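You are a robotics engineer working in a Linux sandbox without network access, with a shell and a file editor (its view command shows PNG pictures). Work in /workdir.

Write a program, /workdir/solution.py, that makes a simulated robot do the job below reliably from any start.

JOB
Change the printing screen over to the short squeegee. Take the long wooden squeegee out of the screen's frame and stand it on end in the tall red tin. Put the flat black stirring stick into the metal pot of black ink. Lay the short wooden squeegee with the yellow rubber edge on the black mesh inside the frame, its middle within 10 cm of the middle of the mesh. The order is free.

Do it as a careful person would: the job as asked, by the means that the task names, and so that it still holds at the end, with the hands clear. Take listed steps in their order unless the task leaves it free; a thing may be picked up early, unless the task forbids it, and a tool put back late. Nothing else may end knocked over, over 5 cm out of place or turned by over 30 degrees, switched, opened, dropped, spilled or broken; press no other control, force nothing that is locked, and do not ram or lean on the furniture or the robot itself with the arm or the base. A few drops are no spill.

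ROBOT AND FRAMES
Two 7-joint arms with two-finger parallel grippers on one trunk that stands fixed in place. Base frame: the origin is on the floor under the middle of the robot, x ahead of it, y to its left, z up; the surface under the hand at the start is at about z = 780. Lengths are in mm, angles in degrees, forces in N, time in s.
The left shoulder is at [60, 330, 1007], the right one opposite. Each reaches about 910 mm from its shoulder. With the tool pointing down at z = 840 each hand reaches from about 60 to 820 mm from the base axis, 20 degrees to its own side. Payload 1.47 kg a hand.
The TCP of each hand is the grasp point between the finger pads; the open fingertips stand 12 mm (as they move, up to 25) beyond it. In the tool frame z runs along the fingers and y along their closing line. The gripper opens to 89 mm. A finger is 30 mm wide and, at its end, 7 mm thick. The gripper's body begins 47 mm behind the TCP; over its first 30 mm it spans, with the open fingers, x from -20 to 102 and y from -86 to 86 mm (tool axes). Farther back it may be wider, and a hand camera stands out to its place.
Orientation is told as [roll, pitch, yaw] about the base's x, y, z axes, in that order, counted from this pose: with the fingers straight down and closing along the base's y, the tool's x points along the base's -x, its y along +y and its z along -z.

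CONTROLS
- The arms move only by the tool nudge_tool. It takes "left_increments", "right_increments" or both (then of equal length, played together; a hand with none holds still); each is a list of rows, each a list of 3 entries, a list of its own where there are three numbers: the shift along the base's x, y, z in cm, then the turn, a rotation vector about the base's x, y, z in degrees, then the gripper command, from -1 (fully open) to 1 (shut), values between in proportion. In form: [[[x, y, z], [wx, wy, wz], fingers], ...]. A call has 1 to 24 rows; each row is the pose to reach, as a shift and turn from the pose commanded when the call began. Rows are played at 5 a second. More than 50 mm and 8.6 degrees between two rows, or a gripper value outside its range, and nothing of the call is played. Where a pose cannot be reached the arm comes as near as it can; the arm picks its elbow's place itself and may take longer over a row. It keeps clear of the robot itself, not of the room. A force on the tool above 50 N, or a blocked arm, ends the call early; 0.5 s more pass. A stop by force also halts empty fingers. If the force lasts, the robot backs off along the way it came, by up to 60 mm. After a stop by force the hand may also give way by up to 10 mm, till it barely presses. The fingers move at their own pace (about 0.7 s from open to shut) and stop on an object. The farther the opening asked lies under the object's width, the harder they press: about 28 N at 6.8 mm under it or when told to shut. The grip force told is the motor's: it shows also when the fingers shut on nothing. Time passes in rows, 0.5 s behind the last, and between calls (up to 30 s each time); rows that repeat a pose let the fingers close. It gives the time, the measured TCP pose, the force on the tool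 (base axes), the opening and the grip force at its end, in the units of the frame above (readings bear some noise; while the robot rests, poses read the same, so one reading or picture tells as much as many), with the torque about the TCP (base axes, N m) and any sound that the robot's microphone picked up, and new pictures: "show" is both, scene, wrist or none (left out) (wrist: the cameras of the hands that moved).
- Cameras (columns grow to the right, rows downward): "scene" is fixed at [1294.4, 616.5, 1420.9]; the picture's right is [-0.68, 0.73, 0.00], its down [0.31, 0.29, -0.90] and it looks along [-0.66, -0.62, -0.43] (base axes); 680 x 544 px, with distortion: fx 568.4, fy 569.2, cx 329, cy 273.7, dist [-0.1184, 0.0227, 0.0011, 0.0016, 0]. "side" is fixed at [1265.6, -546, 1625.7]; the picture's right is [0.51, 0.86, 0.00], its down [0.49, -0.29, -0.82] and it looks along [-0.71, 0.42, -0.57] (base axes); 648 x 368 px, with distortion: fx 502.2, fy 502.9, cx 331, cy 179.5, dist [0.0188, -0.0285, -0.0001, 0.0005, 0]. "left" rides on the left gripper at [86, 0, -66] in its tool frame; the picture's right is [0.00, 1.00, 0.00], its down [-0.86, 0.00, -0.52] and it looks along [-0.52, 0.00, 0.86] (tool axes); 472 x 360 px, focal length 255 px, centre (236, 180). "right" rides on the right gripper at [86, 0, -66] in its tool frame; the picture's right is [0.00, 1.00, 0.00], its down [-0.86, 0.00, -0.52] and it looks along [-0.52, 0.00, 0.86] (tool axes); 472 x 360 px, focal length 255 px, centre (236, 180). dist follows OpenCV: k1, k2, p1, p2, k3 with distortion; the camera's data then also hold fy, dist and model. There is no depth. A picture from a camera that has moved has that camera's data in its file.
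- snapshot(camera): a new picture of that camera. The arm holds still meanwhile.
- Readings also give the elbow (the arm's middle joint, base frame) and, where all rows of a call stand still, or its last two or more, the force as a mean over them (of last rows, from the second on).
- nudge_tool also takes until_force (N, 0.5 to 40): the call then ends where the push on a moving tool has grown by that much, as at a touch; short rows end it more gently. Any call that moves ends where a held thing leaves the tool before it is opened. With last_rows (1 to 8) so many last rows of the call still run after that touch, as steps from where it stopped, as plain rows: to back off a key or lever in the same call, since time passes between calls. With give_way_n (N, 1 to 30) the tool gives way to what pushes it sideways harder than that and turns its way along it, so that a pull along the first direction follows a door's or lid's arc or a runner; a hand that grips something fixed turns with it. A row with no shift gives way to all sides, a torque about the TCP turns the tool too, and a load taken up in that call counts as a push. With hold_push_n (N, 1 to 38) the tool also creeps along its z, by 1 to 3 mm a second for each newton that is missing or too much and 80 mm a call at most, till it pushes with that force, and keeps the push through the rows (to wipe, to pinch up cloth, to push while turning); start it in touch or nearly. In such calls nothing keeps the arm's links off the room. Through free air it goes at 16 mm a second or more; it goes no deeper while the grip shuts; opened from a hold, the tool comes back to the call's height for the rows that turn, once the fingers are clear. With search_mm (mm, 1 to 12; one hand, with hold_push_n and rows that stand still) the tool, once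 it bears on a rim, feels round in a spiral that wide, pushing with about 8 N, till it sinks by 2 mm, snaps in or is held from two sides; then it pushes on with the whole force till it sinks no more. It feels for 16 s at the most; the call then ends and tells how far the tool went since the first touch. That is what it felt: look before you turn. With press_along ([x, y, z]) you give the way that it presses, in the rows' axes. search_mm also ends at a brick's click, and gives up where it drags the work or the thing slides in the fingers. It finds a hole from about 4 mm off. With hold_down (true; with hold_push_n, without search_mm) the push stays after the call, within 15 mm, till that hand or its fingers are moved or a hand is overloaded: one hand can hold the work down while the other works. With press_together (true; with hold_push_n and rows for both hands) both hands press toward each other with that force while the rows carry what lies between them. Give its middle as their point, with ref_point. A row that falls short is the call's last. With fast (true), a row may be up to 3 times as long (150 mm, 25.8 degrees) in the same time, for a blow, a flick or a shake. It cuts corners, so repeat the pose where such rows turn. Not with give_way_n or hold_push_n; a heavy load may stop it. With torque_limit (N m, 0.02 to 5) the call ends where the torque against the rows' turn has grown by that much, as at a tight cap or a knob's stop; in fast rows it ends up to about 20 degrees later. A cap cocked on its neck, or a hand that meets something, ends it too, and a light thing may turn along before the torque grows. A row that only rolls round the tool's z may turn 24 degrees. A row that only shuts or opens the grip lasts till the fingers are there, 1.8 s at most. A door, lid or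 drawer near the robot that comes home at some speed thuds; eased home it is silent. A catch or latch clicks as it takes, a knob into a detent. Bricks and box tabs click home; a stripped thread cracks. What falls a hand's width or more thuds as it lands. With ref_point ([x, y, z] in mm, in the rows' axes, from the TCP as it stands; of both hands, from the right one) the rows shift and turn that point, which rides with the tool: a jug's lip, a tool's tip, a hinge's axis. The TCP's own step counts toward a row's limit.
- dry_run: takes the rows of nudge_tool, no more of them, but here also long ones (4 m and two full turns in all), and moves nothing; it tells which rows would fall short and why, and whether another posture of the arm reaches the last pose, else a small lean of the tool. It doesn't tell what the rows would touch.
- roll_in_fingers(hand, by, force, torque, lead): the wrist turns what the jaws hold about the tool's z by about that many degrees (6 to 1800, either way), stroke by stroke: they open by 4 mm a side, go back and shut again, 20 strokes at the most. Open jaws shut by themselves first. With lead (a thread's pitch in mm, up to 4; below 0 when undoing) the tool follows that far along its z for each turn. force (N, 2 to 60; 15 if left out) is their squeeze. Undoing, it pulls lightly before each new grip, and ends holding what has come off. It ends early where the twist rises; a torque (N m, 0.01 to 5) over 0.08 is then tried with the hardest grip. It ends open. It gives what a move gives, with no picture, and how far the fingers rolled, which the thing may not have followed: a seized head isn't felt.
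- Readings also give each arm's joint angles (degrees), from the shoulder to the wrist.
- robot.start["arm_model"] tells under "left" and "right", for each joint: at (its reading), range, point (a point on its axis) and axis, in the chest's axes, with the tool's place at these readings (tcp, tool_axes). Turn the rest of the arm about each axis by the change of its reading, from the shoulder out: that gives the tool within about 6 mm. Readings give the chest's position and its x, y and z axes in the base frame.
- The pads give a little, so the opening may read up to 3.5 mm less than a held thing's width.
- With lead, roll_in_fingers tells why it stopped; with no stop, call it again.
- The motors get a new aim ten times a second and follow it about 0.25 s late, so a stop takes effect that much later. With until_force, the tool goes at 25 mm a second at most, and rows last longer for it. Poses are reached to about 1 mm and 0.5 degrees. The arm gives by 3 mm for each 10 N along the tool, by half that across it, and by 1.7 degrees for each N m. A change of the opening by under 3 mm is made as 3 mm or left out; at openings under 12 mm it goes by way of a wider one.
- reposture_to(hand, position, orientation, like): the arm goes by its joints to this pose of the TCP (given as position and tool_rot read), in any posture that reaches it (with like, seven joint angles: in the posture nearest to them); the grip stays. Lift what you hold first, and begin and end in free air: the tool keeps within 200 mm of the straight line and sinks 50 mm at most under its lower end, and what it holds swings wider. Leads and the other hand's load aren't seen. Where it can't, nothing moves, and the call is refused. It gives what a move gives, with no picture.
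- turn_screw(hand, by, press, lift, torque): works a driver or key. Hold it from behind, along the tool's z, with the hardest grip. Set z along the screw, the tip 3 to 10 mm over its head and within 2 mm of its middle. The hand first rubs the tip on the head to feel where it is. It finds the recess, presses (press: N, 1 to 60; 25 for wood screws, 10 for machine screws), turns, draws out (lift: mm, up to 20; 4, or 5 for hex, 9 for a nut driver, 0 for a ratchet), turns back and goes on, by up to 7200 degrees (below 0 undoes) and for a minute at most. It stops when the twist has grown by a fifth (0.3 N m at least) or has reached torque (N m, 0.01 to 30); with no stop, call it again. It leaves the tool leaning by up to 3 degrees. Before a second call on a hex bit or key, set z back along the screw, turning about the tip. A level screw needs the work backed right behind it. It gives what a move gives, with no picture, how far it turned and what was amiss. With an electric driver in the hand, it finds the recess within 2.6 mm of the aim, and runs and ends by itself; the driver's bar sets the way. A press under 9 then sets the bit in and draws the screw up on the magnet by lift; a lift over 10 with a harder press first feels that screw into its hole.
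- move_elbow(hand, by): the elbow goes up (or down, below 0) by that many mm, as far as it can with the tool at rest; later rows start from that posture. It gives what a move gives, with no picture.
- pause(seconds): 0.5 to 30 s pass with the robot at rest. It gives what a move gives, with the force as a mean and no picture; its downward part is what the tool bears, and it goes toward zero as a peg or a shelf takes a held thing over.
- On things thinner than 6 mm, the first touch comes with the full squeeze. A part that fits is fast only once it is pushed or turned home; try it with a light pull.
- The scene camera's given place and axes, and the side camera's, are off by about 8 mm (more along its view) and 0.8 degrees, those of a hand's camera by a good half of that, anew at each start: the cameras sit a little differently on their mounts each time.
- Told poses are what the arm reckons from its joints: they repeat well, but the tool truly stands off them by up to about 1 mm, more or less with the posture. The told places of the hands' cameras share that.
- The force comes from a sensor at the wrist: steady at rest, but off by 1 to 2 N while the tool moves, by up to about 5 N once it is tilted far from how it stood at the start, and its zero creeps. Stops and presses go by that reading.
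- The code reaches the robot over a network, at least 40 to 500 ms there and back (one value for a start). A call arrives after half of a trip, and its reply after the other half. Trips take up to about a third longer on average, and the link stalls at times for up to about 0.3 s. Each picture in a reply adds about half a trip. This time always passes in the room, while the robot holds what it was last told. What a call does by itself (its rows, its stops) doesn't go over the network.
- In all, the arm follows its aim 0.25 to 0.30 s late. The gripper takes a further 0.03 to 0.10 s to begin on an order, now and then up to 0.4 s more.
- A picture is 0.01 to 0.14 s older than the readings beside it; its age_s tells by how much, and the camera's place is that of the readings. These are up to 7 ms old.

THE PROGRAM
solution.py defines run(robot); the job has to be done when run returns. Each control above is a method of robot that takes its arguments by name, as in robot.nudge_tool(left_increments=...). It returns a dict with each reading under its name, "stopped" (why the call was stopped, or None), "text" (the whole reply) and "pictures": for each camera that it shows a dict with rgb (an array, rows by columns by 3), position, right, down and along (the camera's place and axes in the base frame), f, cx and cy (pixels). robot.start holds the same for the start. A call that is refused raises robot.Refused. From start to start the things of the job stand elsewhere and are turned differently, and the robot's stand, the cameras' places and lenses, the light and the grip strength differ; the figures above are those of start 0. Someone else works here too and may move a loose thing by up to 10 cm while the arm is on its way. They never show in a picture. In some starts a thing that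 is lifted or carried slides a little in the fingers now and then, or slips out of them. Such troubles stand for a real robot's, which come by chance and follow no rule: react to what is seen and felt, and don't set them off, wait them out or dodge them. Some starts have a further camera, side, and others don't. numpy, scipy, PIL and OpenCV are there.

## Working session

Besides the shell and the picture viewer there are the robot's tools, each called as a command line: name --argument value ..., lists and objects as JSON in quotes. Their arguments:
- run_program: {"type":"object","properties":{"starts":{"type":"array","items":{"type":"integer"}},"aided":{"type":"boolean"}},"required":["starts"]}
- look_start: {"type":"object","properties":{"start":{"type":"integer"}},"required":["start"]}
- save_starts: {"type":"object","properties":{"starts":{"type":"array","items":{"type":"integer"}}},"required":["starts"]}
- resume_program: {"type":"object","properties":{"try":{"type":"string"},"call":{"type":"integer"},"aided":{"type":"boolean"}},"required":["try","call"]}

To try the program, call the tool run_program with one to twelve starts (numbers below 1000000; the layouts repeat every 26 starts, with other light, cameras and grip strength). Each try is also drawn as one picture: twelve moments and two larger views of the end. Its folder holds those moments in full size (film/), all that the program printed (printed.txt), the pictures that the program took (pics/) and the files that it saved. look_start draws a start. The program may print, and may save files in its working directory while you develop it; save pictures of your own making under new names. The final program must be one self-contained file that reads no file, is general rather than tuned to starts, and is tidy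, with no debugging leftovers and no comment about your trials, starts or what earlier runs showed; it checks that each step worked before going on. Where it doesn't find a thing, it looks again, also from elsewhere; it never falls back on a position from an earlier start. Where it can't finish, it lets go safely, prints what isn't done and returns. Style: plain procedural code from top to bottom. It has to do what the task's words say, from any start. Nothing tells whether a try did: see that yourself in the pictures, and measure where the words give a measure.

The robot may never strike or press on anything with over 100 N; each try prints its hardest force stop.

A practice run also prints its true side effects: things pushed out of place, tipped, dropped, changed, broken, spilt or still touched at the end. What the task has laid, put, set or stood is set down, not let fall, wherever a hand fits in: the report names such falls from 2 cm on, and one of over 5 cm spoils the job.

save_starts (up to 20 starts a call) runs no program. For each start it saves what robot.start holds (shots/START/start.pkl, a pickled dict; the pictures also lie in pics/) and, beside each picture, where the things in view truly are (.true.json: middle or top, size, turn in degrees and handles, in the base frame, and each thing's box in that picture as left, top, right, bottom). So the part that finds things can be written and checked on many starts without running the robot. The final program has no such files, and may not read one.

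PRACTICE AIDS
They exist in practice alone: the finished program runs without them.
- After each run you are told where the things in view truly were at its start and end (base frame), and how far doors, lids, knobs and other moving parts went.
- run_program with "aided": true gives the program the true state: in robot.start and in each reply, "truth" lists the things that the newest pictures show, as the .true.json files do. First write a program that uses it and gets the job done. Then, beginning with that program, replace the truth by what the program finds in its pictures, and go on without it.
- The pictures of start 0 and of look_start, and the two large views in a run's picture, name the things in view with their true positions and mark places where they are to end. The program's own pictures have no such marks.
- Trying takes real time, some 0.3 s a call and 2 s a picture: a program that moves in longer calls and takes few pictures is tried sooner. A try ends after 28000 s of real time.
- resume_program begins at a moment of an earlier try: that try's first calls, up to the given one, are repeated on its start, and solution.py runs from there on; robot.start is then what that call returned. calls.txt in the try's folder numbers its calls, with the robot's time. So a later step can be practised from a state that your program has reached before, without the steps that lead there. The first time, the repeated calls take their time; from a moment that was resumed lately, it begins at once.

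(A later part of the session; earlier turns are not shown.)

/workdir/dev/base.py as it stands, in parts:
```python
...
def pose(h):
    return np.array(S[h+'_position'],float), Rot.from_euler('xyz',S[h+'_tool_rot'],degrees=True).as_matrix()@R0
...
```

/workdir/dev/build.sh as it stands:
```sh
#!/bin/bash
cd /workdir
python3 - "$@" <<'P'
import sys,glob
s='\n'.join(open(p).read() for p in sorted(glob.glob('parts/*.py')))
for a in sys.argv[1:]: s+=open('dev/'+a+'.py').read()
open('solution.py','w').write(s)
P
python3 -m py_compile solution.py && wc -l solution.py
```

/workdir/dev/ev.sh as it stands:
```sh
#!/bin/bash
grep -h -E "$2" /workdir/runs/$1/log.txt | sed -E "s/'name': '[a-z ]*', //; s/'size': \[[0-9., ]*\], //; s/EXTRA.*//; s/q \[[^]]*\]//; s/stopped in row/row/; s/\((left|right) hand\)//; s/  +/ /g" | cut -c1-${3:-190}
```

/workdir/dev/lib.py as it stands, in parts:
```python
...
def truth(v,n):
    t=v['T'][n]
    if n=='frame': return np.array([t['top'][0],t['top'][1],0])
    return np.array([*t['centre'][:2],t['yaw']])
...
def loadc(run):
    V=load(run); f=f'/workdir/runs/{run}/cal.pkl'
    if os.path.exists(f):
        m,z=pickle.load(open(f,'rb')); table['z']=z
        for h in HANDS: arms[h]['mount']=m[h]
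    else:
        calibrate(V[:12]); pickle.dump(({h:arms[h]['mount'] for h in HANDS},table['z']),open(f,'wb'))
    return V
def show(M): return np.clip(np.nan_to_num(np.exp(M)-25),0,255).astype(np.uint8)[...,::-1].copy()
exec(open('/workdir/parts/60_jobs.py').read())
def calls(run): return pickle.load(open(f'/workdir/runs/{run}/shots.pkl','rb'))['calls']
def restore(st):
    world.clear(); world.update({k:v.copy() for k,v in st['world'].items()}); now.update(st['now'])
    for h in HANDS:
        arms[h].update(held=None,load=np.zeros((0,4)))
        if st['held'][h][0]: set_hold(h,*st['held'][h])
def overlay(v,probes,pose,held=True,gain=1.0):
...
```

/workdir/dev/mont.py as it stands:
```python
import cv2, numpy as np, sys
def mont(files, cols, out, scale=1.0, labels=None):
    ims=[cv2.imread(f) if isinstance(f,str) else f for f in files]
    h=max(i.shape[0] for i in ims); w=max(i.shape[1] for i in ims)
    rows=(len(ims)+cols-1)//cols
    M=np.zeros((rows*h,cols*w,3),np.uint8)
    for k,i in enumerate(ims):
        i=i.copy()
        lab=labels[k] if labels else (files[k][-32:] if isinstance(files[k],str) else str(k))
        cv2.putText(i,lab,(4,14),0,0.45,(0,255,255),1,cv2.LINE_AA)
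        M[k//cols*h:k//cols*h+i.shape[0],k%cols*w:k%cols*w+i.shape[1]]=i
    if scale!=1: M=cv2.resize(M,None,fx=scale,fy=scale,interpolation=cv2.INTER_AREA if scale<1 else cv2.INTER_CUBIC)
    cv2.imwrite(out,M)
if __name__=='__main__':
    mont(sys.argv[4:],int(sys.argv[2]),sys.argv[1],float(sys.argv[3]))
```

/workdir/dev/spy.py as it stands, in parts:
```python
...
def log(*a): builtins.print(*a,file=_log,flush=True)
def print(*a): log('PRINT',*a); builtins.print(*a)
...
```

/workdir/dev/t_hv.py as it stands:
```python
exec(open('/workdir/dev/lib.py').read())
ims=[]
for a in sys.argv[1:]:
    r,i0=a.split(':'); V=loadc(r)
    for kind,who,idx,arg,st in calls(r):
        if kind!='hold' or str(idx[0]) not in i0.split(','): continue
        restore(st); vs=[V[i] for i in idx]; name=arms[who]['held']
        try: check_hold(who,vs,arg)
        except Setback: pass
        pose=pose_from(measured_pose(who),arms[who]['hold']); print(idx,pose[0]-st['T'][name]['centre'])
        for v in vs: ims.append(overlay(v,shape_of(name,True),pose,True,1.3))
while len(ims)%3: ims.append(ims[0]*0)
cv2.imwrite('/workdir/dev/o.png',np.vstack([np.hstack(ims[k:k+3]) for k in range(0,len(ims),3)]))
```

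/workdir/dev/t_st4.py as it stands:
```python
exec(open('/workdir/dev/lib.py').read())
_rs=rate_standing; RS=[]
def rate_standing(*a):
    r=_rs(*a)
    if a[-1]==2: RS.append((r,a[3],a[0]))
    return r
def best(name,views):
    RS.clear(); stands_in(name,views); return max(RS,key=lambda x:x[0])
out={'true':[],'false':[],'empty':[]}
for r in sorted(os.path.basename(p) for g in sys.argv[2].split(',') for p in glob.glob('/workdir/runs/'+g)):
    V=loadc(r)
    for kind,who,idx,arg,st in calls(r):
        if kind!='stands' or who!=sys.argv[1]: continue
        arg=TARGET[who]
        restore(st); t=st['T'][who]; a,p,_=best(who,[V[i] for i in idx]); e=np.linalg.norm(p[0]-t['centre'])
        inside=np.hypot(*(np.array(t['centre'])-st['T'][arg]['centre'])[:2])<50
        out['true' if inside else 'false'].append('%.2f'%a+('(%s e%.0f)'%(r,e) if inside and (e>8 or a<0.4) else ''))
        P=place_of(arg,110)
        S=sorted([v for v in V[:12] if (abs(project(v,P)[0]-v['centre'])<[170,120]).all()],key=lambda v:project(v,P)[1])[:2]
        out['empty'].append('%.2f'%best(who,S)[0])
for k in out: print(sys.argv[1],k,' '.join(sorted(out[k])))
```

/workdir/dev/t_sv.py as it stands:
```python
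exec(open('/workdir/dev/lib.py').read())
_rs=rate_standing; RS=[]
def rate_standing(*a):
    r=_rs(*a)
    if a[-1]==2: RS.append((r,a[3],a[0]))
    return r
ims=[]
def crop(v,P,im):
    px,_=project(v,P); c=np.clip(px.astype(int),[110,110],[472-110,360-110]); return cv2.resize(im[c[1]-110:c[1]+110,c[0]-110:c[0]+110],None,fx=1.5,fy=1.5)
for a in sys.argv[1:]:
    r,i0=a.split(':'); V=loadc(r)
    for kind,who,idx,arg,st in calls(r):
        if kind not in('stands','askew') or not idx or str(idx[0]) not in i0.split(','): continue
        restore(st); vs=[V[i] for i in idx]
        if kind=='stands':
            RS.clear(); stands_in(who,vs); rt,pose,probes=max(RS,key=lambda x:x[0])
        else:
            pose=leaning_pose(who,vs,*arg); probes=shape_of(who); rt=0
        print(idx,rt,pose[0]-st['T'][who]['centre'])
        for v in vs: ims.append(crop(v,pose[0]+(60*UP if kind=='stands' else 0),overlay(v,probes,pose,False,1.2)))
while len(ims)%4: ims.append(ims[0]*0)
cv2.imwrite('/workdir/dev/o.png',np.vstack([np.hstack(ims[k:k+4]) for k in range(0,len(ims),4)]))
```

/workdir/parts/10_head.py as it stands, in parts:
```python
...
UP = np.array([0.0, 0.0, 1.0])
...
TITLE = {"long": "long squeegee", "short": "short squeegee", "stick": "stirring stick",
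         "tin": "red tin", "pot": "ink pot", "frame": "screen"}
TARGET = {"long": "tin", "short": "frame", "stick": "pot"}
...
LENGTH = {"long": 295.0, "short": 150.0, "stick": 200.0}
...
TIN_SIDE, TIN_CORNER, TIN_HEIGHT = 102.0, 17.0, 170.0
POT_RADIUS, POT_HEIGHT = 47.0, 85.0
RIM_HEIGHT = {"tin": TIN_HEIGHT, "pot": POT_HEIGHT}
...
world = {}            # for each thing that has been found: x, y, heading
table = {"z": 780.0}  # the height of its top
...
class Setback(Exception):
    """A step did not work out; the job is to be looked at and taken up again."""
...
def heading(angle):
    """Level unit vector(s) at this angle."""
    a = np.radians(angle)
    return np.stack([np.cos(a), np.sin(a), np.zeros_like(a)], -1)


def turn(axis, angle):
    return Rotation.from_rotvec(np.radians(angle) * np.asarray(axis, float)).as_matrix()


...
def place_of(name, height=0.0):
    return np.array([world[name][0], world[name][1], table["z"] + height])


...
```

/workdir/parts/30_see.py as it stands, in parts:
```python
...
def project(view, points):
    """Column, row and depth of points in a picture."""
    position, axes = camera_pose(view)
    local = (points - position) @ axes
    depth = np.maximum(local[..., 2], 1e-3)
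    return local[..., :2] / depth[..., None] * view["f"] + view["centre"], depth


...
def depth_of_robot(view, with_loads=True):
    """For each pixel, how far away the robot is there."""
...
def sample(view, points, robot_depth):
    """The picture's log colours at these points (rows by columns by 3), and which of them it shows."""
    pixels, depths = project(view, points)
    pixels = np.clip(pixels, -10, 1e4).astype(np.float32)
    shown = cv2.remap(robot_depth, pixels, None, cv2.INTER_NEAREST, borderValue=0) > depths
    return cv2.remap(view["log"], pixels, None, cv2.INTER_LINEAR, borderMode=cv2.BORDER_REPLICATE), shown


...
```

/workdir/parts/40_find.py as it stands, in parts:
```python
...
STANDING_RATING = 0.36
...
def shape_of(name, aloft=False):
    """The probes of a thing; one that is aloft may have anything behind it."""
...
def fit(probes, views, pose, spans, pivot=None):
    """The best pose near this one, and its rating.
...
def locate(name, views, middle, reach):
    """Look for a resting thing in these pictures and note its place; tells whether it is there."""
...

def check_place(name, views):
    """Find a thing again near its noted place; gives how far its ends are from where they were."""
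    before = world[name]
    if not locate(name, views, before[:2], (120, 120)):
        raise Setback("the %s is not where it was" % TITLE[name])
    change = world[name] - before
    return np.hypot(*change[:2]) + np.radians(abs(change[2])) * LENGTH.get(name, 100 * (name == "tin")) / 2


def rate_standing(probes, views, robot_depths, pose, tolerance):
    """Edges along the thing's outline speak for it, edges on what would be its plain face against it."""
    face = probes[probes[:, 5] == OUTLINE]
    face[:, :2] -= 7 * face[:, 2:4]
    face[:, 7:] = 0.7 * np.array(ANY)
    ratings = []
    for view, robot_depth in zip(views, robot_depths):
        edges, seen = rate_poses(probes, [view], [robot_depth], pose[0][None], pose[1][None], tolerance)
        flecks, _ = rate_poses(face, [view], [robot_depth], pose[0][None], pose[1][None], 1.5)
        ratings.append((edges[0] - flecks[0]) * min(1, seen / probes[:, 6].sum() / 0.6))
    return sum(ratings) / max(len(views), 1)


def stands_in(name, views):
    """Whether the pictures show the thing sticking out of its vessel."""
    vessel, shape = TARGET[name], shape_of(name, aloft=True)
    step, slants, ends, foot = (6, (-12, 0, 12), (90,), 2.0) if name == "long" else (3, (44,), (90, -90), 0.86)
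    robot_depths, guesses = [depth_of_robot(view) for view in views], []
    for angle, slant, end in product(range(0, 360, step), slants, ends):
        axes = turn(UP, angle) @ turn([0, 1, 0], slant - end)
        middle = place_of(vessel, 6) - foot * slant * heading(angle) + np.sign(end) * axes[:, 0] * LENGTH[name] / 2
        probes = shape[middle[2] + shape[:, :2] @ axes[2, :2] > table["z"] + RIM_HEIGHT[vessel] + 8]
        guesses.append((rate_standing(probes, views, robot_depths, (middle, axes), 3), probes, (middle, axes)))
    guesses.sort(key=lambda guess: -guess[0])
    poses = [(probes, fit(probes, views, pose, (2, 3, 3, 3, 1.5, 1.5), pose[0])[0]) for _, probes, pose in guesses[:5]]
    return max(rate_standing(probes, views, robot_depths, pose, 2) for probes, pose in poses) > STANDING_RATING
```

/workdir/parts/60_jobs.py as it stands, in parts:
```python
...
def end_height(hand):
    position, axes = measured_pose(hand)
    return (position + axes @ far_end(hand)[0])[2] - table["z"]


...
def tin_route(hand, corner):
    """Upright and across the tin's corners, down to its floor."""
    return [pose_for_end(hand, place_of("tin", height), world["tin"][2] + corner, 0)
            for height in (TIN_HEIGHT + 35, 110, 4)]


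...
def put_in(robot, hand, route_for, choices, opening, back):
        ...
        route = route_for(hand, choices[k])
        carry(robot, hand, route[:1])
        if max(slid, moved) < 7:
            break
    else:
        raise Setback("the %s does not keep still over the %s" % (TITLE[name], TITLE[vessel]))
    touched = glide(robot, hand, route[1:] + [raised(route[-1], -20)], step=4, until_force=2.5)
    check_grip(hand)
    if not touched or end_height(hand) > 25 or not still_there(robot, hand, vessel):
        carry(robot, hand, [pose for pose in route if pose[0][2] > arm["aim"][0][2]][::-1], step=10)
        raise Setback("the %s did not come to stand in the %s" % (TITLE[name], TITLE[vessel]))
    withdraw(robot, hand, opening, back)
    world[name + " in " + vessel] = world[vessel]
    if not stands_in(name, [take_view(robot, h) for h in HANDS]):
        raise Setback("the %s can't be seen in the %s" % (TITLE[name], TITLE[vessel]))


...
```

```bash
cd /workdir && python3 dev/t_hv.py 014_start27:27 014_start29:22 015_start32:22 015_start32:25 && dev/ev.sh 014_start27 "long|LONG" 220 | tail -30
```

```text
[27] [ 10.9 -44.5  43.3]
[22] [ 0.7  1.9 -1.8]
[22] [ 0.7 -2.4 11.9]
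[25, 26] [ 0.1  2.2 29.1]
LOCATE long [0, 1, 2] True [584.5 45.9 -90.1] err [ 0.5 -2.1 -0.1] 0.52 0.65 0.38 0.41 2.1s
50 83.5 nudge l [310.5 189.4 808.9] [ 0.2 40.1 90.1] Fz 1.5 w 36.0 STOP row 10 : touch 
PRINT The stirring stick is no longer in the hand.
81 135.6 nudge l [325.1 -91.3 796.4] [ 0. 15. 90.] Fz 0.3 w 88.8 STOP row 11 : touch 
PRINT The short squeegee is no longer in the hand.
GRASP long left [ 0. -103.4 42. 0. ]
LOCATE long [24] True [585.3 48.5 -89.6] err [1.3 0.5 0.4] 0.65 0.66 0.53 0.52 0.66 0.2s
LOCATE long [25] True [585. 48.3 -89.6] err [1. 0.3 0.4] 0.71 0.77 0.62 0.68 0.77 0.2s
LOCATE long [26] True [585. 48.2 -89.8] err [1. 0.2 0.2] 0.82 0.77 0.78 0.81 0.82 0.2s
113 190.4 nudge l [584.5 162.2 806.5] [-0.2 42. 90.1] Fz 0.6 w 88.8 STOP row 11 : touch 
116 199.3 nudge l [ 584.8 67.8 1035.2] [ 0.1 42. 90.4] Fz 1.2 w 81.9 |long [585. 13. 922.] y-90.0 t90 [786.0, 1057.0] inhand [-35. -0. 120.8] SHIFT |short [ 591. -109. 831.] y-101.0 t77 [778.0, 883.0] MOVED
117 201.0 nudge l [ 584.9 99.5 1071.6] [ 0.3 41.9 90.4] Fz -2.5 w 81.9 |long [585. 59. 951.] y-90.0 t90 [809.0, 1094.0] inhand [-50.4 -0.4 116.8] SHIFT |short [ 581. -105. 796.] y-88.0 t84 [780.0, 813.0] MOVED
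HOLD long [27] [83. -7.5 87.2] end [196.1 -14.8 181.6] bend 50.2 err [133.4 -7. -29.6] 0.53 0.49 0.53 0.55 0.58 0.55 0.51 0.61 0.50
```

View /workdir/dev/o.png

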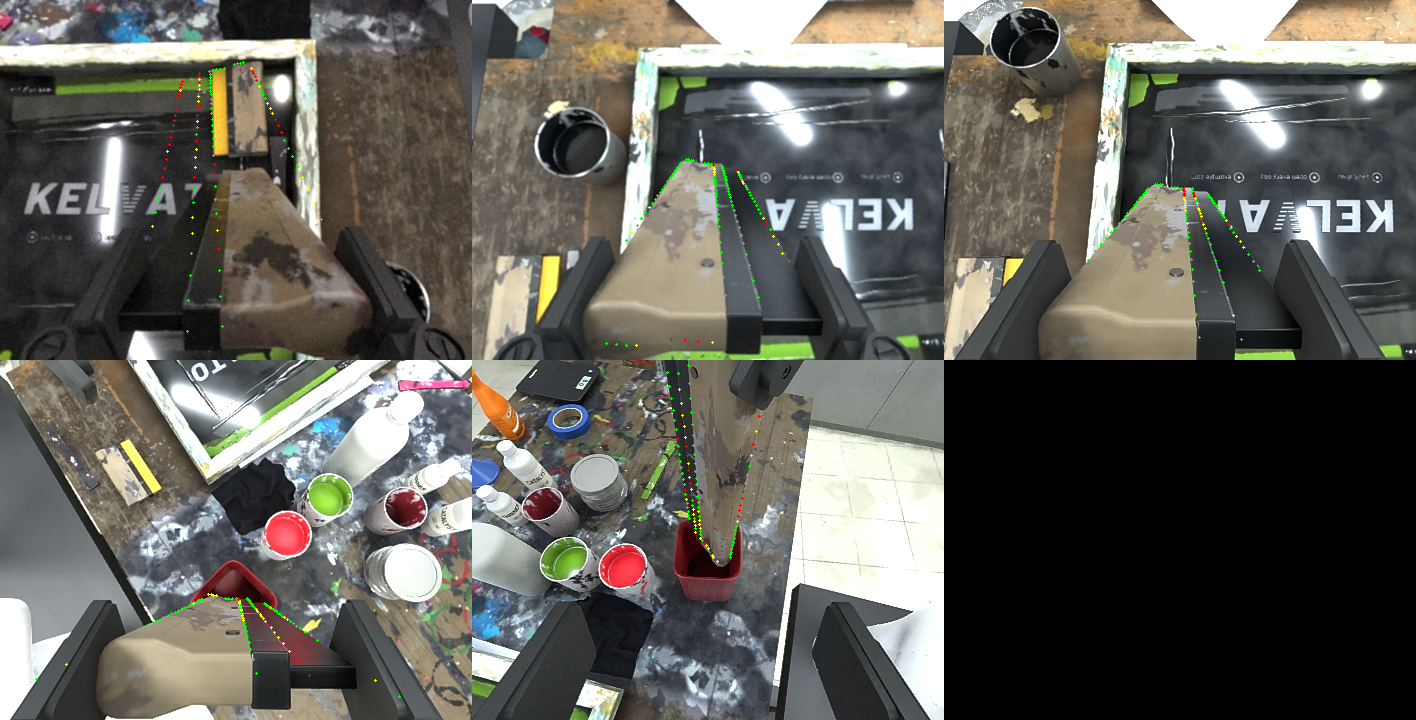

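```bash
cd /workdir && cat > dev/t_close.py <<'P'
import re,glob,numpy as np,collections
np.set_printoptions(suppress=True,precision=1,linewidth=200)
S=collections.defaultdict(list)
for f in sorted(glob.glob('/workdir/runs/01[1-9]_*/log.txt')+glob.glob('/workdir/runs/0[2-9]*/log.txt')):
    k=None
    for l in open(f):
        if l.startswith('GRASP'): k=0; name=l.split()[1]
        elif l.startswith('PRINT'): k=None
        elif l.startswith('LOCATE') and k is not None and k<3 and l.split()[1]==name and 'True' in l:
            m=re.findall(r'\[([^\]]*)\]',l); p=np.array(m[1].split(),float); e=np.array(m[2].split(),float)
            a=np.radians(p[2]); S[name,k].append((e[0]*np.cos(a)+e[1]*np.sin(a),-e[0]*np.sin(a)+e[1]*np.cos(a),e[2])); k+=1
for k in sorted(S):
    A=np.array(S[k]); print(k,len(A),'mean',A.mean(0),'p90',np.percentile(abs(A),90,axis=0),'max',abs(A).max(0))
P
python3 dev/t_close.py; time python3 dev/t_st4.py long '01[2-5]_*'
```

```text
('long', 0) 41 mean [ 0.4 -0.2  0.2] p90 [1.3 1.3 0.4] max [1.9 1.9 0.4]
('long', 1) 41 mean [ 0.1 -0.3  0.2] p90 [1.6 1.2 0.3] max [2.  2.1 0.5]
('long', 2) 41 mean [ 0.2 -0.4  0.1] p90 [2.3 1.4 0.3] max [4.2 2.1 0.3]
('short', 0) 53 mean [11.6 -3.   3.5] p90 [1.3 1.5 0.4] max [307.7  91.8  91.7]
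('short', 1) 53 mean [15.1 -2.9  3.4] p90 [1.5 1.3 0.5] max [401.3  86.8  90.9]
('short', 2) 51 mean [-0.   0.3 -0. ] p90 [1.2 1.2 0.3] max [5.  1.8 0.8]
('stick', 0) 42 mean [ 0.1  0.1 -0.1] p90 [1.1 1.2 0.5] max [1.8 2.3 0.6]
('stick', 1) 42 mean [ 0.1 -0.  -0.1] p90 [1.3 1.4 0.5] max [2.5 1.9 0.8]
('stick', 2) 42 mean [ 5.  -1.   8.2] p90 [2.7 2.  0.6] max [110.5  81.4 174.8]
long true 0.28(015_start32 e5) 0.32(015_start32 e6) 0.32(015_start32 e6) 0.33(015_start32 e7) 0.35(015_start32 e6) 0.35(015_start32 e6) 0.44 0.45 0.47 0.48 0.50 0.52 0.52 0.55 0.55 0.56 0.56 0.57 0.59 0.59 0.59 0.60 0.60 0.60 0.61 0.63 0.64 0.65 0.67 0.67 0.67
long false 0.18
long empty 0.12 0.13 0.13 0.13 0.14 0.15 0.15 0.15 0.15 0.15 0.15 0.16 0.17 0.18 0.18 0.19 0.22 0.22 0.22 0.22 0.23 0.23 0.25 0.25 0.25 0.26 0.27 0.27 0.27 0.28 0.28 0.29
real	0m16.577s
user	0m15.848s
sys	0m0.875s
```

```bash
cd /workdir && sed -i 's/fit(probes, views, pose, (2, 3, 3, 3, 1.5, 1.5), pose\[0\])/fit(probes, views, pose, spans, pose[0])/' parts/40_find.py && sed -i 's/^    robot_depths, guesses = \[depth_of_robot(view) for view in views\], \[\]/    spans = (2, 6, 6, 4, 2, 2) if name == "long" else (2, 3, 3, 3, 1.5, 1.5)\n&/' parts/40_find.py && time python3 dev/t_st4.py long '01[2-5]_*'; dev/ev.sh 015_start32 "STANDS"; python3 dev/t_sv.py 015_start32:$(grep -h "STANDS long" runs/015_start32/log.txt | sed -E 's/.*\[([0-9]+),.*/\1/' | paste -sd,)
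```

```text
long true 0.29(015_start32 e5) 0.34(015_start32 e7) 0.35(015_start32 e6) 0.35(015_start32 e6) 0.36(015_start32 e6) 0.37(015_start32 e6) 0.44 0.46 0.47 0.48 0.50 0.51 0.52 0.54 0.54 0.57 0.58 0.59 0.60 0.60 0.60 0.60 0.62 0.62 0.63 0.64 0.65 0.65 0.67 0.68 0.68
long false 0.13
long empty 0.13 0.13 0.14 0.15 0.16 0.16 0.17 0.17 0.18 0.18 0.18 0.19 0.20 0.20 0.21 0.21 0.22 0.22 0.23 0.23 0.25 0.25 0.25 0.26 0.26 0.26 0.26 0.27 0.27 0.28 0.28 0.30
STANDS long [39, 40] False 0.28
STANDS stick [64, 65] True 0.78
STANDS long [68, 69] False 0.32
STANDS long [92, 93] False 0.35
STANDS long [108, 109] False 0.33
STANDS long [134, 135] False 0.35
STANDS long [150, 151] False 0.32
[39, 40] 0.291526523353869 [0.9 4.9 0.8]
[68, 69] 0.36707846872381944 [-2.4  5.   3. ]
[92, 93] 0.35861505316016506 [-2.4  5.1  3.1]
[108, 109] 0.34432544521942254 [-2.1  5.3  3.6]
[134, 135] 0.35484654196900656 [-2.1  4.5  3. ]
[150, 151] 0.3472587985643482 [-2.7  4.9  3.1]
real	0m16.807s
user	0m16.229s
sys	0m0.764s
```

View /workdir/dev/o.png

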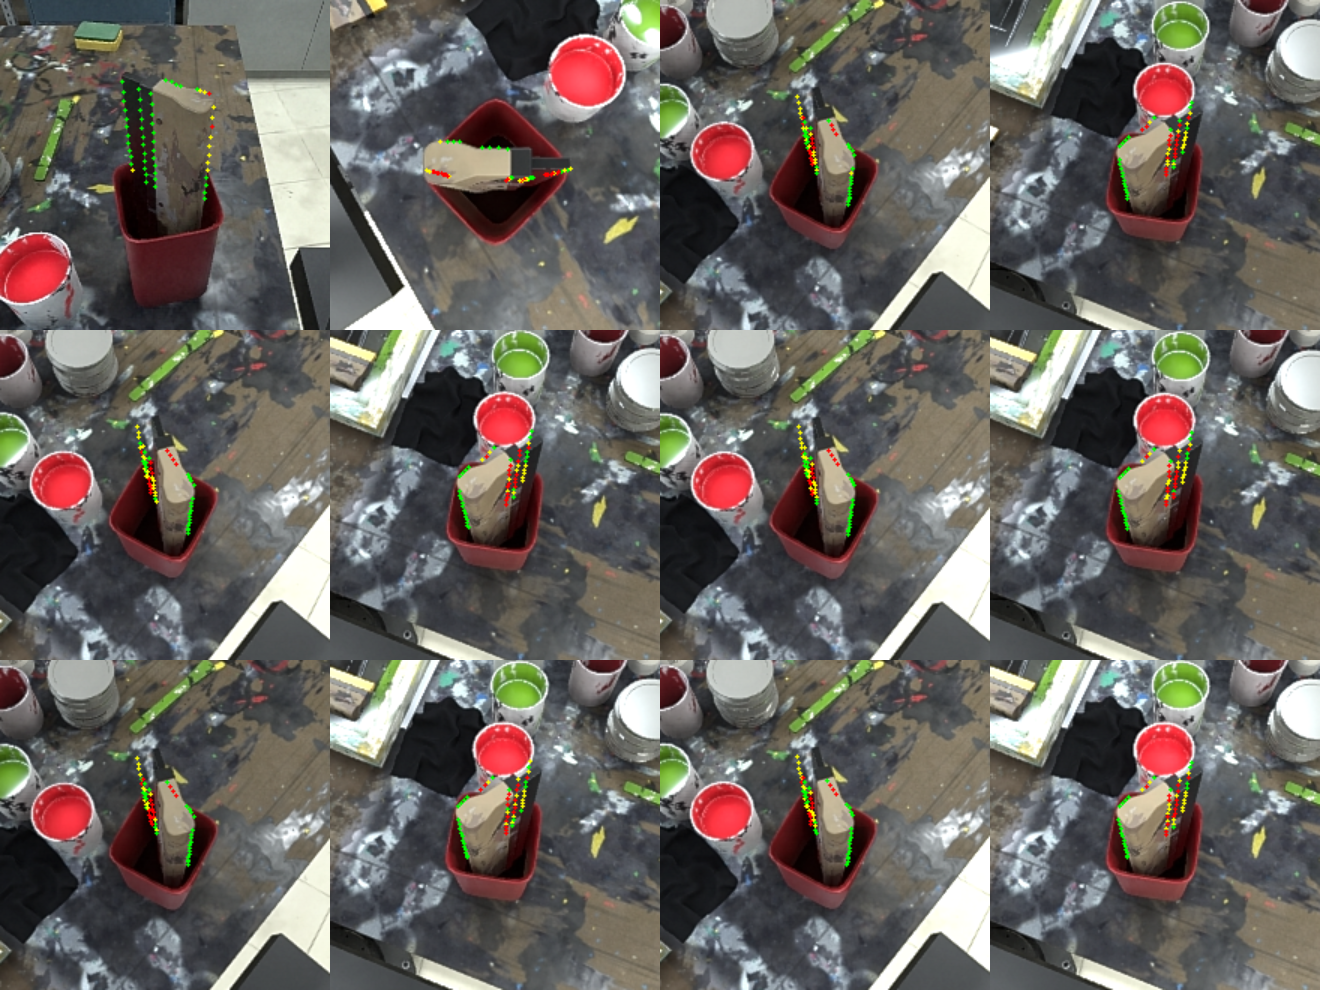

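```bash
cd /workdir && cat > dev/t_x.py <<'P'
exec(open('/workdir/dev/lib.py').read())
r='015_start32'; V=loadc(r); ims=[]
for kind,who,idx,arg,st in calls(r):
    if kind!='stands' or who!='long' or idx[0]>70: continue
    restore(st); vs=[V[i] for i in idx]; t=st['T']['long']; print(t, st['T']['tin'], world['tin'])
    shape=shape_of('long',True); D=[depth_of_robot(v) for v in vs]; res=[]
    for a in range(0,360,4):
        axes=turn(UP,a)@turn([0,1,0],-90); m=np.array(t['centre'],float)
        probes=shape[m[2]+shape[:,:2]@axes[2,:2]>table['z']+178]
        p,rt=fit(probes,vs,(m,axes),(1,1,1,1,1,1),m)
        res.append((rate_standing(probes,vs,D,p,2),a,rt,[rate_standing(probes,[v],[d],p,2) for v,d in zip(vs,D)],p,probes))
    res.sort(key=lambda x:-x[0])
    for x in res[:4]: print(np.round(x[0],2),x[1],np.round(x[2],2),np.round(x[3],2).tolist(),x[4][0]-t['centre'])
    for v in vs:
        im=overlay(v,res[0][5],res[0][4],False,1.2); px,_=project(v,m+80*UP); c=np.clip(px.astype(int),[70,70],[472-70,360-70])
        ims.append(cv2.resize(im[c[1]-70:c[1]+70,c[0]-70:c[0]+70],None,fx=2.5,fy=2.5))
cv2.imwrite('/workdir/dev/o.png',np.hstack(ims))
P
python3 dev/t_x.py
```

```text
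{'name': 'long squeegee', 'centre': [366.0, -415.0, 931.0], 'size': [295.0, 24.0, 82.0], 'yaw': 15.0, 'tilt': 90, 'foot_top_z': [784.0, 1079.0]} {'name': 'red tool tin', 'centre': [366.0, -408.0, 865.0], 'size': [102.0, 102.0, 170.0], 'yaw': 12.0, 'tilt': 0, 'foot_top_z': [780.0, 950.0]} [ 366.7 -408.4  -77.5]
0.34 232 0.62 [0.45, 0.24] [0.9 0.6 0.7]
0.3 236 0.62 [0.43, 0.16] [0.7 0.1 0.7]
0.28 240 0.61 [0.42, 0.15] [ 1.1 -1.7  1.1]
0.25 244 0.55 [0.38, 0.11] [ 1.5 -0.6  0.9]
{'name': 'long squeegee', 'centre': [366.0, -415.0, 931.0], 'size': [295.0, 24.0, 82.0], 'yaw': 15.0, 'tilt': 90, 'foot_top_z': [784.0, 1079.0]} {'name': 'red tool tin', 'centre': [366.0, -408.0, 865.0], 'size': [102.0, 102.0, 170.0], 'yaw': 12.0, 'tilt': 0, 'foot_top_z': [780.0, 950.0]} [ 366.9 -407.5  -77.3]
0.42 240 0.67 [0.22, 0.62] [0.2 1.  2. ]
0.41 236 0.66 [0.21, 0.62] [-0.2  1.   2.1]
0.38 232 0.65 [0.15, 0.62] [1.  0.9 1.8]
0.34 248 0.55 [0.33, 0.34] [-0.3  1.6  1.5]
```

View /workdir/dev/o.png

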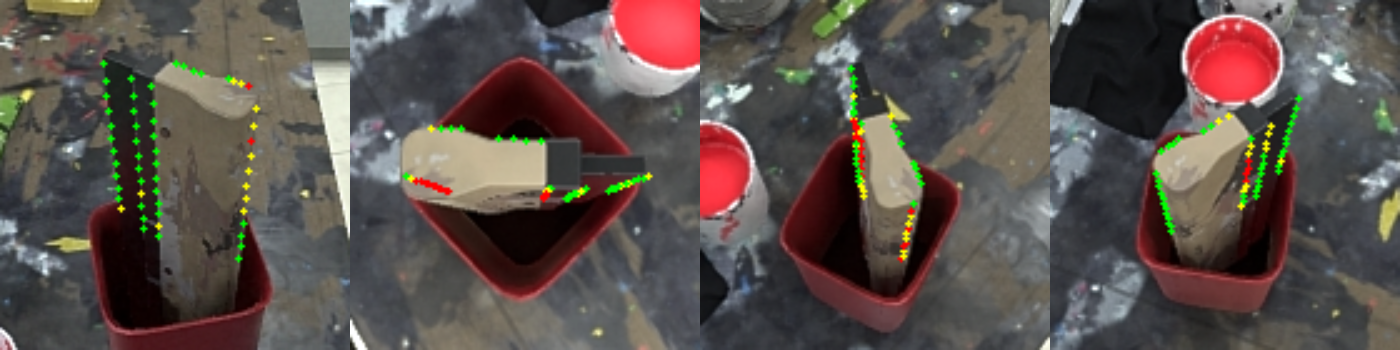

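```bash
cd /workdir && cat > dev/t_mouth.py <<'P'
exec(open('/workdir/dev/lib.py').read())
def cover(view):
    grid=np.linspace(-40,40,25); a=world['tin'][2]
    mouth=place_of('tin',TIN_HEIGHT)+grid[:,None,None]*heading(a)+grid[:,None]*heading(a+90)
    colours,shown=sample(view,mouth,depth_of_robot(view))
    if shown.mean()<0.5: return None
    r,g,b=colours[shown].T; dark=np.percentile(g,10)
    return [np.mean((g>dark+x)&(r-g<y)) for x,y in ((0.4,0.3),(0.6,0.3),(0.5,0.4),(0.8,0.4))]
T=[];E=[]
for r in sorted(os.path.basename(p) for g in sys.argv[1].split(',') for p in glob.glob('/workdir/runs/'+g)):
    V=loadc(r)
    for i,v in enumerate(V):
        if 'tin' not in v['T'] or 'long' not in v['T']: continue
        world['tin']=truth(v,'tin'); t=v['T']['long']; d=np.hypot(*(np.array(t['centre'][:2])-world['tin'][:2]))
        c=cover(v)
        if c is None: continue
        if d<50 and t['foot_top_z'][0]<800: T.append((c,r,i))
        elif d>200: E.append((c,r,i))
np.set_printoptions(precision=2)
for k in range(4):
    print(k,'true',len(T),[(round(c[k],2),r[1:],i) for c,r,i in sorted(T,key=lambda x:x[0][k])[:5]])
    print(k,'empty',len(E),[(round(c[k],2),r[1:],i) for c,r,i in sorted(E,key=lambda x:-x[0][k])[:7]])
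P
python3 dev/t_mouth.py '01[2-5]_*' | sed 's/np.float64//g'
```

```text
0 true 160 [((0.06), '13_start17', 33), ((0.06), '13_start17', 31), ((0.1), '13_start20', 38), ((0.11), '13_start17', 36), ((0.16), '13_start19', 35)]
0 empty 93 [((0.0), '12_start1', 6), ((0.0), '12_start1', 7), ((0.0), '12_start1', 8), ((0.0), '12_start10', 6), ((0.0), '12_start10', 7), ((0.0), '12_start10', 8), ((0.0), '12_start12', 6)]
1 true 160 [((0.0), '13_start17', 33), ((0.01), '13_start20', 38), ((0.02), '13_start17', 31), ((0.02), '13_start17', 36), ((0.07), '13_start19', 38)]
1 empty 93 [((0.0), '12_start1', 6), ((0.0), '12_start1', 7), ((0.0), '12_start1', 8), ((0.0), '12_start10', 6), ((0.0), '12_start10', 7), ((0.0), '12_start10', 8), ((0.0), '12_start12', 6)]
2 true 160 [((0.02), '13_start17', 33), ((0.04), '13_start20', 38), ((0.04), '13_start17', 36), ((0.05), '13_start17', 31), ((0.15), '13_start20', 33)]
2 empty 93 [((0.06), '15_start31', 6), ((0.05), '14_start31', 6), ((0.04), '14_start31', 7), ((0.03), '15_start31', 7), ((0.03), '12_start5', 6), ((0.03), '14_start26', 7), ((0.02), '12_start8', 6)]
3 true 160 [((0.0), '13_start17', 31), ((0.0), '13_start17', 33), ((0.0), '13_start17', 36), ((0.0), '13_start20', 38), ((0.0), '13_start20', 33)]
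3 empty 93 [((0.03), '15_start31', 6), ((0.03), '14_start31', 6), ((0.03), '12_start5', 6), ((0.02), '13_start17', 6), ((0.02), '14_start32', 7), ((0.02), '15_start32', 7), ((0.01), '14_start31', 7)]
```

```bash
cd /workdir && sed -i 's/((0.4,0.3),(0.6,0.3),(0.5,0.4),(0.8,0.4))/((0.3,0.3),(0.2,0.25),(0.3,0.2),(0.25,0.35))/; s/return \[np.mean/r=r-np.median(view["log"][...,0]-view["log"][...,1])*CAST; return [np.mean/' dev/t_mouth.py && for c in 0 1; do sed "s/CAST/$c/" dev/t_mouth.py > dev/t_x.py; python3 dev/t_x.py '01[2-5]_*' | sed 's/np.float64//g; s/_start/s/g' | cut -c1-150; done
```

```text
0 true 160 [((0.13), '13s17', 31), ((0.17), '13s17', 33), ((0.17), '13s19', 35), ((0.19), '13s19', 38), ((0.21), '13s17', 36)]
0 empty 93 [((0.0), '15s31', 6), ((0.0), '12s1', 6), ((0.0), '12s1', 7), ((0.0), '12s1', 8), ((0.0), '12s10', 6), ((0.0), '12s10', 7), ((0.0), '12s10'
1 true 160 [((0.1), '13s19', 35), ((0.13), '13s19', 38), ((0.14), '13s17', 33), ((0.16), '13s17', 31), ((0.18), '13s20', 33)]
1 empty 93 [((0.0), '12s1', 6), ((0.0), '12s1', 7), ((0.0), '12s1', 8), ((0.0), '12s10', 6), ((0.0), '12s10', 7), ((0.0), '12s10', 8), ((0.0), '12s12'
2 true 160 [((0.03), '13s19', 35), ((0.05), '13s17', 33), ((0.07), '13s19', 38), ((0.07), '13s17', 31), ((0.1), '13s20', 33)]
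2 empty 93 [((0.0), '12s1', 6), ((0.0), '12s1', 7), ((0.0), '12s1', 8), ((0.0), '12s10', 6), ((0.0), '12s10', 7), ((0.0), '12s10', 8), ((0.0), '12s12'
3 true 160 [((0.23), '13s17', 31), ((0.27), '13s19', 35), ((0.28), '13s20', 33), ((0.3), '13s19', 38), ((0.31), '13s20', 38)]
3 empty 93 [((0.02), '15s31', 6), ((0.01), '14s31', 6), ((0.01), '14s31', 7), ((0.0), '12s5', 6), ((0.0), '15s30', 6), ((0.0), '15s31', 7), ((0.0), '1
0 true 160 [((0.14), '13s17', 31), ((0.18), '13s17', 33), ((0.21), '13s20', 33), ((0.21), '13s20', 38), ((0.22), '13s17', 36)]
0 empty 93 [((0.0), '12s1', 6), ((0.0), '12s1', 7), ((0.0), '12s1', 8), ((0.0), '12s10', 6), ((0.0), '12s10', 7), ((0.0), '12s10', 8), ((0.0), '12s12'
1 true 160 [((0.14), '13s19', 35), ((0.15), '13s20', 33), ((0.17), '13s17', 33), ((0.17), '13s19', 38), ((0.17), '13s17', 31)]
1 empty 93 [((0.0), '12s1', 6), ((0.0), '12s1', 7), ((0.0), '12s1', 8), ((0.0), '12s10', 6), ((0.0), '12s10', 7), ((0.0), '12s10', 8), ((0.0), '12s12'
2 true 160 [((0.06), '13s17', 33), ((0.07), '13s19', 35), ((0.07), '13s17', 31), ((0.09), '13s20', 33), ((0.1), '13s20', 38)]
2 empty 93 [((0.0), '12s1', 6), ((0.0), '12s1', 7), ((0.0), '12s1', 8), ((0.0), '12s10', 6), ((0.0), '12s10', 7), ((0.0), '12s10', 8), ((0.0), '12s12'
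3 true 160 [((0.24), '13s17', 31), ((0.26), '13s20', 33), ((0.31), '13s20', 38), ((0.32), '13s17', 36), ((0.34), '13s19', 35)]
3 empty 93 [((0.01), '15s31', 6), ((0.01), '14s30', 6), ((0.0), '13s18', 6), ((0.0), '12s5', 6), ((0.0), '14s31', 6), ((0.0), '15s30', 6), ((0.0), '12
```

```bash
cd /workdir && python3 - <<'P'
p='parts/40_find.py'; s=open(p).read()
old=s[s.index('def stands_in('):]
new='''def stick_in_pot(views):
    """Whether the pictures show the stick leaning over the pot's rim, whichever way and with either end up."""
    shape, robot_depths, guesses = shape_of("stick", aloft=True), [depth_of_robot(view) for view in views], []
    for angle, end in product(range(0, 360, 3), (1, -1)):
        axes = turn(UP, angle) @ turn([0, 1, 0], 44 - 90 * end)
        middle = place_of("pot", 6) - 38 * heading(angle) + end * axes[:, 0] * LENGTH["stick"] / 2
        probes = shape[middle[2] + shape[:, :2] @ axes[2, :2] > table["z"] + POT_HEIGHT + 8]
        guesses.append((rate_standing(probes, views, robot_depths, (middle, axes), 3), probes, (middle, axes)))
    guesses.sort(key=lambda guess: -guess[0])
    poses = [(probes, fit(probes, views, pose, (2, 3, 3, 3, 1.5, 1.5), pose[0])[0]) for _, probes, pose in guesses[:5]]
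    return max(rate_standing(probes, views, robot_depths, pose, 2) for probes, pose in poses) > STANDING_RATING


def long_in_tin(views):
    """Whether the pictures agree that wood stands in the tin's mouth, which is all dark red when empty."""
    grid, angle, shares = np.linspace(-40, 40, 25), world["tin"][2], []
    mouth = place_of("tin", TIN_HEIGHT) + grid[:, None, None] * heading(angle) + grid[:, None] * heading(angle + 90)
    for view in views:
        colours, shown = sample(view, mouth, depth_of_robot(view))
        if shown.mean() > 0.5:
            red, green, _ = colours[shown].T
            cast = np.median(view["log"][..., 0] - view["log"][..., 1])
            shares.append(np.mean((green > np.percentile(green, 10) + 0.25) & (red - green < cast + 0.35)))
    return min(shares, default=0) > 0.1


def stands_in(name, views):
    """Whether the pictures show the thing's vessel upright, and the thing sticking out of it."""
    vessel = TARGET[name]
    if not locate(vessel, views, world[vessel][:2], (120, 120)):
        return False
    return long_in_tin(views) if name == "long" else stick_in_pot(views)
'''
s=s.replace(old,new)
old=s[s.index('def check_place('):s.index('def rate_standing(')]
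new='''def check_place(name, views):
    """Find a thing again near its noted place; gives how far its ends have gone, a lengthwise shift counting half."""
    before = world[name]
    if not locate(name, views, before[:2], (120, 120)):
        raise Setback("the %s is not where it was" % TITLE[name])
    change = world[name] - before
    along, across = (change[:2] @ heading(before[2] + angle)[:2] for angle in (0, 90))
    swing = np.radians(abs(change[2])) * LENGTH.get(name, 100 * (name == "tin")) / 2
    return np.hypot(along / (2 if name in LENGTH else 1), across) + swing


'''
s=s.replace(old,new)
open(p,'w').write(s)
p='parts/60_jobs.py'; s=open(p).read()
s=s.replace('for height in (TIN_HEIGHT + 35, 110, 4)]','for height in (TIN_HEIGHT + 42, 110, 4)]')
s=s.replace('end_height(hand) > 25 or not still_there','end_height(hand) > 0.3 * RIM_HEIGHT[vessel] or not still_there')
open(p,'w').write(s)
P
cat > dev/t_st5.py <<'P'
exec(open('/workdir/dev/lib.py').read())
_fp=flat_place; FP=[]
def flat_place(*a):
    r=_fp(*a); FP.append(r[1]); return r
import collections
out=collections.defaultdict(list)
for r in sorted(os.path.basename(p) for g in sys.argv[1].split(',') for p in glob.glob('/workdir/runs/'+g)):
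    V=loadc(r)
    for kind,who,idx,arg,st in calls(r):
        if kind!='stands': continue
        arg=TARGET[who]
        restore(st); t=st['T'][who]; ok=stands_in(who,[V[i] for i in idx])
        inside=np.hypot(*(np.array(t['centre'])-st['T'][arg]['centre'])[:2])<50
        e=np.hypot(*(world[arg]-st['T'][arg]['centre'])[:2])
        out[who,bool(inside),bool(ok)].append('%.2f'%FP[-1]+('(%s:%d e%.0f)'%(r,idx[0],e) if ok!=inside or e>4 else ''))
for k in out: print(k,' '.join(sorted(out[k])))
P
python3 dev/t_st5.py '01[2-5]_*'
```

```text
('long', True, True) 0.46 0.46 0.47 0.50 0.50 0.51 0.51 0.51 0.51 0.51 0.52 0.52 0.52 0.52 0.52 0.53 0.53 0.53 0.54 0.55 0.55 0.56 0.56 0.57 0.57 0.57 0.57 0.57 0.57 0.58 0.61
('stick', True, True) 0.47 0.57 0.58 0.59 0.61 0.61 0.63 0.65 0.66 0.66 0.67 0.68 0.69 0.69 0.69 0.70 0.70 0.71 0.71 0.71 0.72 0.75 0.76
('stick', False, False) 0.61 0.62 0.63 0.63 0.63 0.63 0.64 0.66 0.70 0.70 0.70 0.70 0.70 0.70 0.70 0.71 0.71 0.72 0.72 0.75 0.76 0.78
('long', False, False) 0.68
```

```bash
cd /workdir && for s in 30 31; do echo == $s; dev/ev.sh 015_start$s "^(PRINT|DROPPED|LEANING|DRAG|GRASP)" 170 | head -42; done
```

```text
== 30
GRASP long right [ 1. -102.4 36. 2. ]
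GRASP short left [ 0. 0. 15. 5.]
DROPPED short {'centre': [444.0, -107.0, 821.0], 'yaw': -89.0, 'tilt': 180, 'foot_top_z': [780.0, 862.0]}
PRINT Setback: dropped on purpose.
PRINT The short squeegee is no longer in the hand.
LEANING short [27, 28] None None best 0.36 flat 0.30 true [444.0, -107.0, 821.0] 180
PRINT Setback: the short squeegee can't be found.
GRASP stick left [ 0. -60. 0. 13.3]
DROPPED stick {'centre': [476.0, 165.0, 808.0], 'yaw': -27.0, 'tilt': 164, 'foot_top_z': [779.0, 838.0]}
PRINT Setback: dropped on purpose.
PRINT The stirring stick is no longer in the hand.
LEANING stick [47, 48] [478.3 165.1 805.7] [12.1 1.7] best 0.66 flat 0.52 true [476.0, 165.0, 808.0] 164
DRAG stick [-90. 0. 0.]
PRINT Setback: the stirring stick did not lie flat.
LEANING short [51, 52] None None best 0.35 flat 0.30 true [444.0, -107.0, 821.0] 180
PRINT Setback: the short squeegee can't be found.
LEANING short [65, 66] None None best 0.36 flat 0.29 true [444.0, -107.0, 821.0] 180
GRASP short right [ 0. 0. 30. 0.]
PRINT Setback: the short squeegee has moved.
LEANING stick [71, 72] [476.8 164.5 805.8] [12.1 1.5] best 0.68 flat 0.54 true [474.0, 165.0, 808.0] 165
DRAG stick [-88.6 15.6 0. ]
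PRINT Setback: the stirring stick did not lie flat.
LEANING stick [77, 78] [475.9 163.7 802.7] [11.1 -0.8] best 0.65 flat 0.55 true [474.0, 164.0, 808.0] 165
DRAG stick [-88.6 15.6 0. ]
PRINT Setback: the stirring stick did not lie flat.
LEANING short [81, 82] None None best 0.42 flat 0.39 true [444.0, -107.0, 821.0] 180
GRASP short right [ 0. 0. 30. 0.]
PRINT Setback: the short squeegee has moved.
LEANING short [85, 86] [ 643.2 -186.8 811.6] [-18.2 -14.2] best 0.42 flat 0.37 true [444.0, -107.0, 821.0] 180
PRINT Setback: there is no way to draw the short squeegee into the open.
LEANING stick [89, 90] [475.9 163.6 802. ] [12. 0.9] best 0.69 flat 0.49 true [473.0, 164.0, 808.0] 165
DRAG stick [-88.6 15.6 0. ]
PRINT Setback: the stirring stick did not lie flat.
LEANING stick [95, 96] [474.4 163.2 802.6] [12.4 -1.4] best 0.67 flat 0.54 true [472.0, 164.0, 808.0] 165
DRAG stick [-84.6 30.8 0. ]
PRINT Setback: the stirring stick did not lie flat.
PRINT Setback: the short squeegee can't be found.
PRINT Setback: the short squeegee can't be found.
PRINT Setback: the stirring stick can't be found.
PRINT Setback: the stirring stick can't be found.
PRINT Not done: the short squeegee is not known to be in the screen.
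PRINT Not done: the stirring stick is not known to be in the ink pot.
== 31
GRASP long right [ 1. -102.4 36. 2. ]
GRASP short left [ 0. 0. 15. 5.]
PRINT Setback: the hand with the short squeegee was stopped.
PRINT The short squeegee is no longer in the hand.
LEANING short [24, 25] None None best 0.55 flat 0.54 true [380.0, -98.0, 790.0] 84
GRASP short left [ 0. 0. 30. 0.]
DROPPED short {'centre': [592.0, -74.0, 796.0], 'yaw': -92.0, 'tilt': 84, 'foot_top_z': [780.0, 813.0]}
PRINT Setback: dropped on purpose.
PRINT The short squeegee is no longer in the hand.
GRASP stick right [ 0. -60. 0. 13.3]
DROPPED stick {'centre': [500.0, 19.0, 845.0], 'yaw': -69.0, 'tilt': 14, 'foot_top_z': [817.0, 873.0]}
PRINT Setback: dropped on purpose.
PRINT The stirring stick is no longer in the hand.
LEANING stick [36, 37] None None best 0.55 flat 0.40 true [500.0, 19.0, 845.0] 14
PRINT Setback: the stirring stick can't be found.
LEANING short [52, 53] None None best 0.47 flat 0.46 true [592.0, -74.0, 796.0] 84
GRASP short None None
DRAG short [39. 22.5 0. ]
PRINT Setback: there was no room to grasp the short squeegee.
LEANING short [54, 55] None None best 0.59 flat 0.58 true [631.0, -50.0, 796.0] 84
GRASP short left [ 0. 0. 30. 0.]
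PRINT Setback: the hand with the short squeegee was stopped.
PRINT The short squeegee is no longer in the hand.
LEANING stick [61, 62] None None best 0.49 flat 0.39 true [500.0, 19.0, 845.0] 14
PRINT Setback: the stirring stick can't be found.
LEANING stick [79, 80] None None best 0.52 flat 0.41 true [500.0, 19.0, 845.0] 14
PRINT Setback: the stirring stick can't be found.
LEANING short [95, 96] None None best 0.59 flat 0.58 true [635.0, -48.0, 796.0] 84
GRASP short left [ 0. 0. 30. 0.]
LEANING stick [105, 106] [501.7 20.6 833.1] [ 8.4 -3.9] best 0.52 flat 0.40 true [500.0, 19.0, 845.0] 14
DRAG stick [-84.6 -30.8 0. ]
PRINT Setback: the stirring stick did not lie flat.
LEANING stick [111, 112] None None best 0.47 flat 0.41 true [466.0, 2.0, 792.0] 90
PRINT Setback: the stirring stick can't be found.
PRINT Setback: the stirring stick can't be found.
PRINT Setback: the stirring stick can't be found.
PRINT Not done: the stirring stick is not known to be in the ink pot.
```

```bash
cd /workdir && awk '/^DRAG stick/{c++} c==1' runs/015_start30/log.txt | head -22 | sed -E "s/EXTRA.*//; s/q \[[^]]*\]//; s/  +/ /g" | cut -c1-200; ls runs/013_start21; cat runs/013_start21/printed.txt | head -30
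```

```text
DRAG stick [-90. 0. 0.]
194 324.7 repos l [ 349.3 360.9 1204.7] [ -9.7 29.5 -141.7] Fz 0.4 w 88.3 
195 326.2 repos l [ 317.7 499.4 1228.7] [ -7.4 16.1 -129.9] Fz 0.1 w 88.3 
196 327.9 repos l [ 219.9 619.9 1259.1] [ 0. 10. -120.] Fz 0.6 w 88.8 
197 328.8 repos r [ 220. -619.7 1259.1] [ -0.2 9.9 120. ] Fz 0.0 w 88.8 
198 331.0 nudge l [ 219.7 619.5 1258.8] [ -0.2 10.1 -120. ] Fz 0.3 w 0.0 
199 333.5 repos l [ 439.6 468.1 1107.6] [ -0.7 5.2 -165.2] Fz 0.5 w 0.0 
200 335.1 repos l [438.6 184.9 944.6] [ 0. -0.1 150.2] Fz 0.4 w 0.0 
201 337.6 nudge l [439.9 184.7 839.6] [ 0. -0.1 150.1] Fz 0.9 w 0.0 
202 339.1 nudge l [439.9 184.8 830.1] [ 0. -0.1 150.1] Fz 0.7 w 0.0 STOP stopped in row 4 (left hand): touch 
203 342.1 nudge l [409.6 184.4 821.7] [ 0. 0.1 150. ] Fz 3.1 w 0.0 
204 344.9 nudge l [381.3 184.6 804.3] [ 0. 0.1 150.1] Fz 3.9 w 0.0 
205 347.8 nudge l [353.4 184.1 804.4] [ -0.1 0.4 150.1] Fz 6.9 w 0.0 
206 350.3 nudge l [349.9 184.5 931.4] [ 0. 0. 150.2] Fz 0.0 w 0.0 
PRINT Setback: the stirring stick did not lie flat.
207 352.4 nudge l [349.9 184.5 931.2] [ 0. -0.1 150.2] Fz 0.2 w 88.3 
208 354.9 repos l [ 409.9 432.9 1098.6] [ -0.2 4.9 -165.5] Fz 0.6 w 88.3 
209 357.3 repos l [ 220.4 619.5 1259. ] [ 0. 9.9 -120.2] Fz 0.4 w 88.3 
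210 359.0 repos r [ 358. -492.4 1227.6] [ 8.2 16.4 135.3] Fz 0.1 w 88.8 
211 361.5 repos r [ 408.5 -296.4 1207.4] [ 9.8 30.4 154.6] Fz 0.1 w 88.8 
212 363.2 repos r [ 327.4 -89.2 1193.9] [ -0.1 45.9 173.4] Fz -0.2 w 88.8 
213 snap right #51
cal.pkl
calls.txt
film
film.png
log.txt
pics
printed.txt
shots.pkl
solution.py
Setback: the left arm was stopped on its way.
The short squeegee is no longer in the hand.
Setback: the short squeegee can't be found.
Setback: the stirring stick has slipped out of the hand.
The stirring stick is no longer in the hand.
Setback: the short squeegee can't be found.
Setback: the short squeegee can't be found.
Setback: the short squeegee can't be found.
Setback: the short squeegee can't be found.
Not done: the short squeegee is not known to be in the screen.
```

```bash
cd /workdir && dev/build.sh spy
```

```text
1441 solution.py
```

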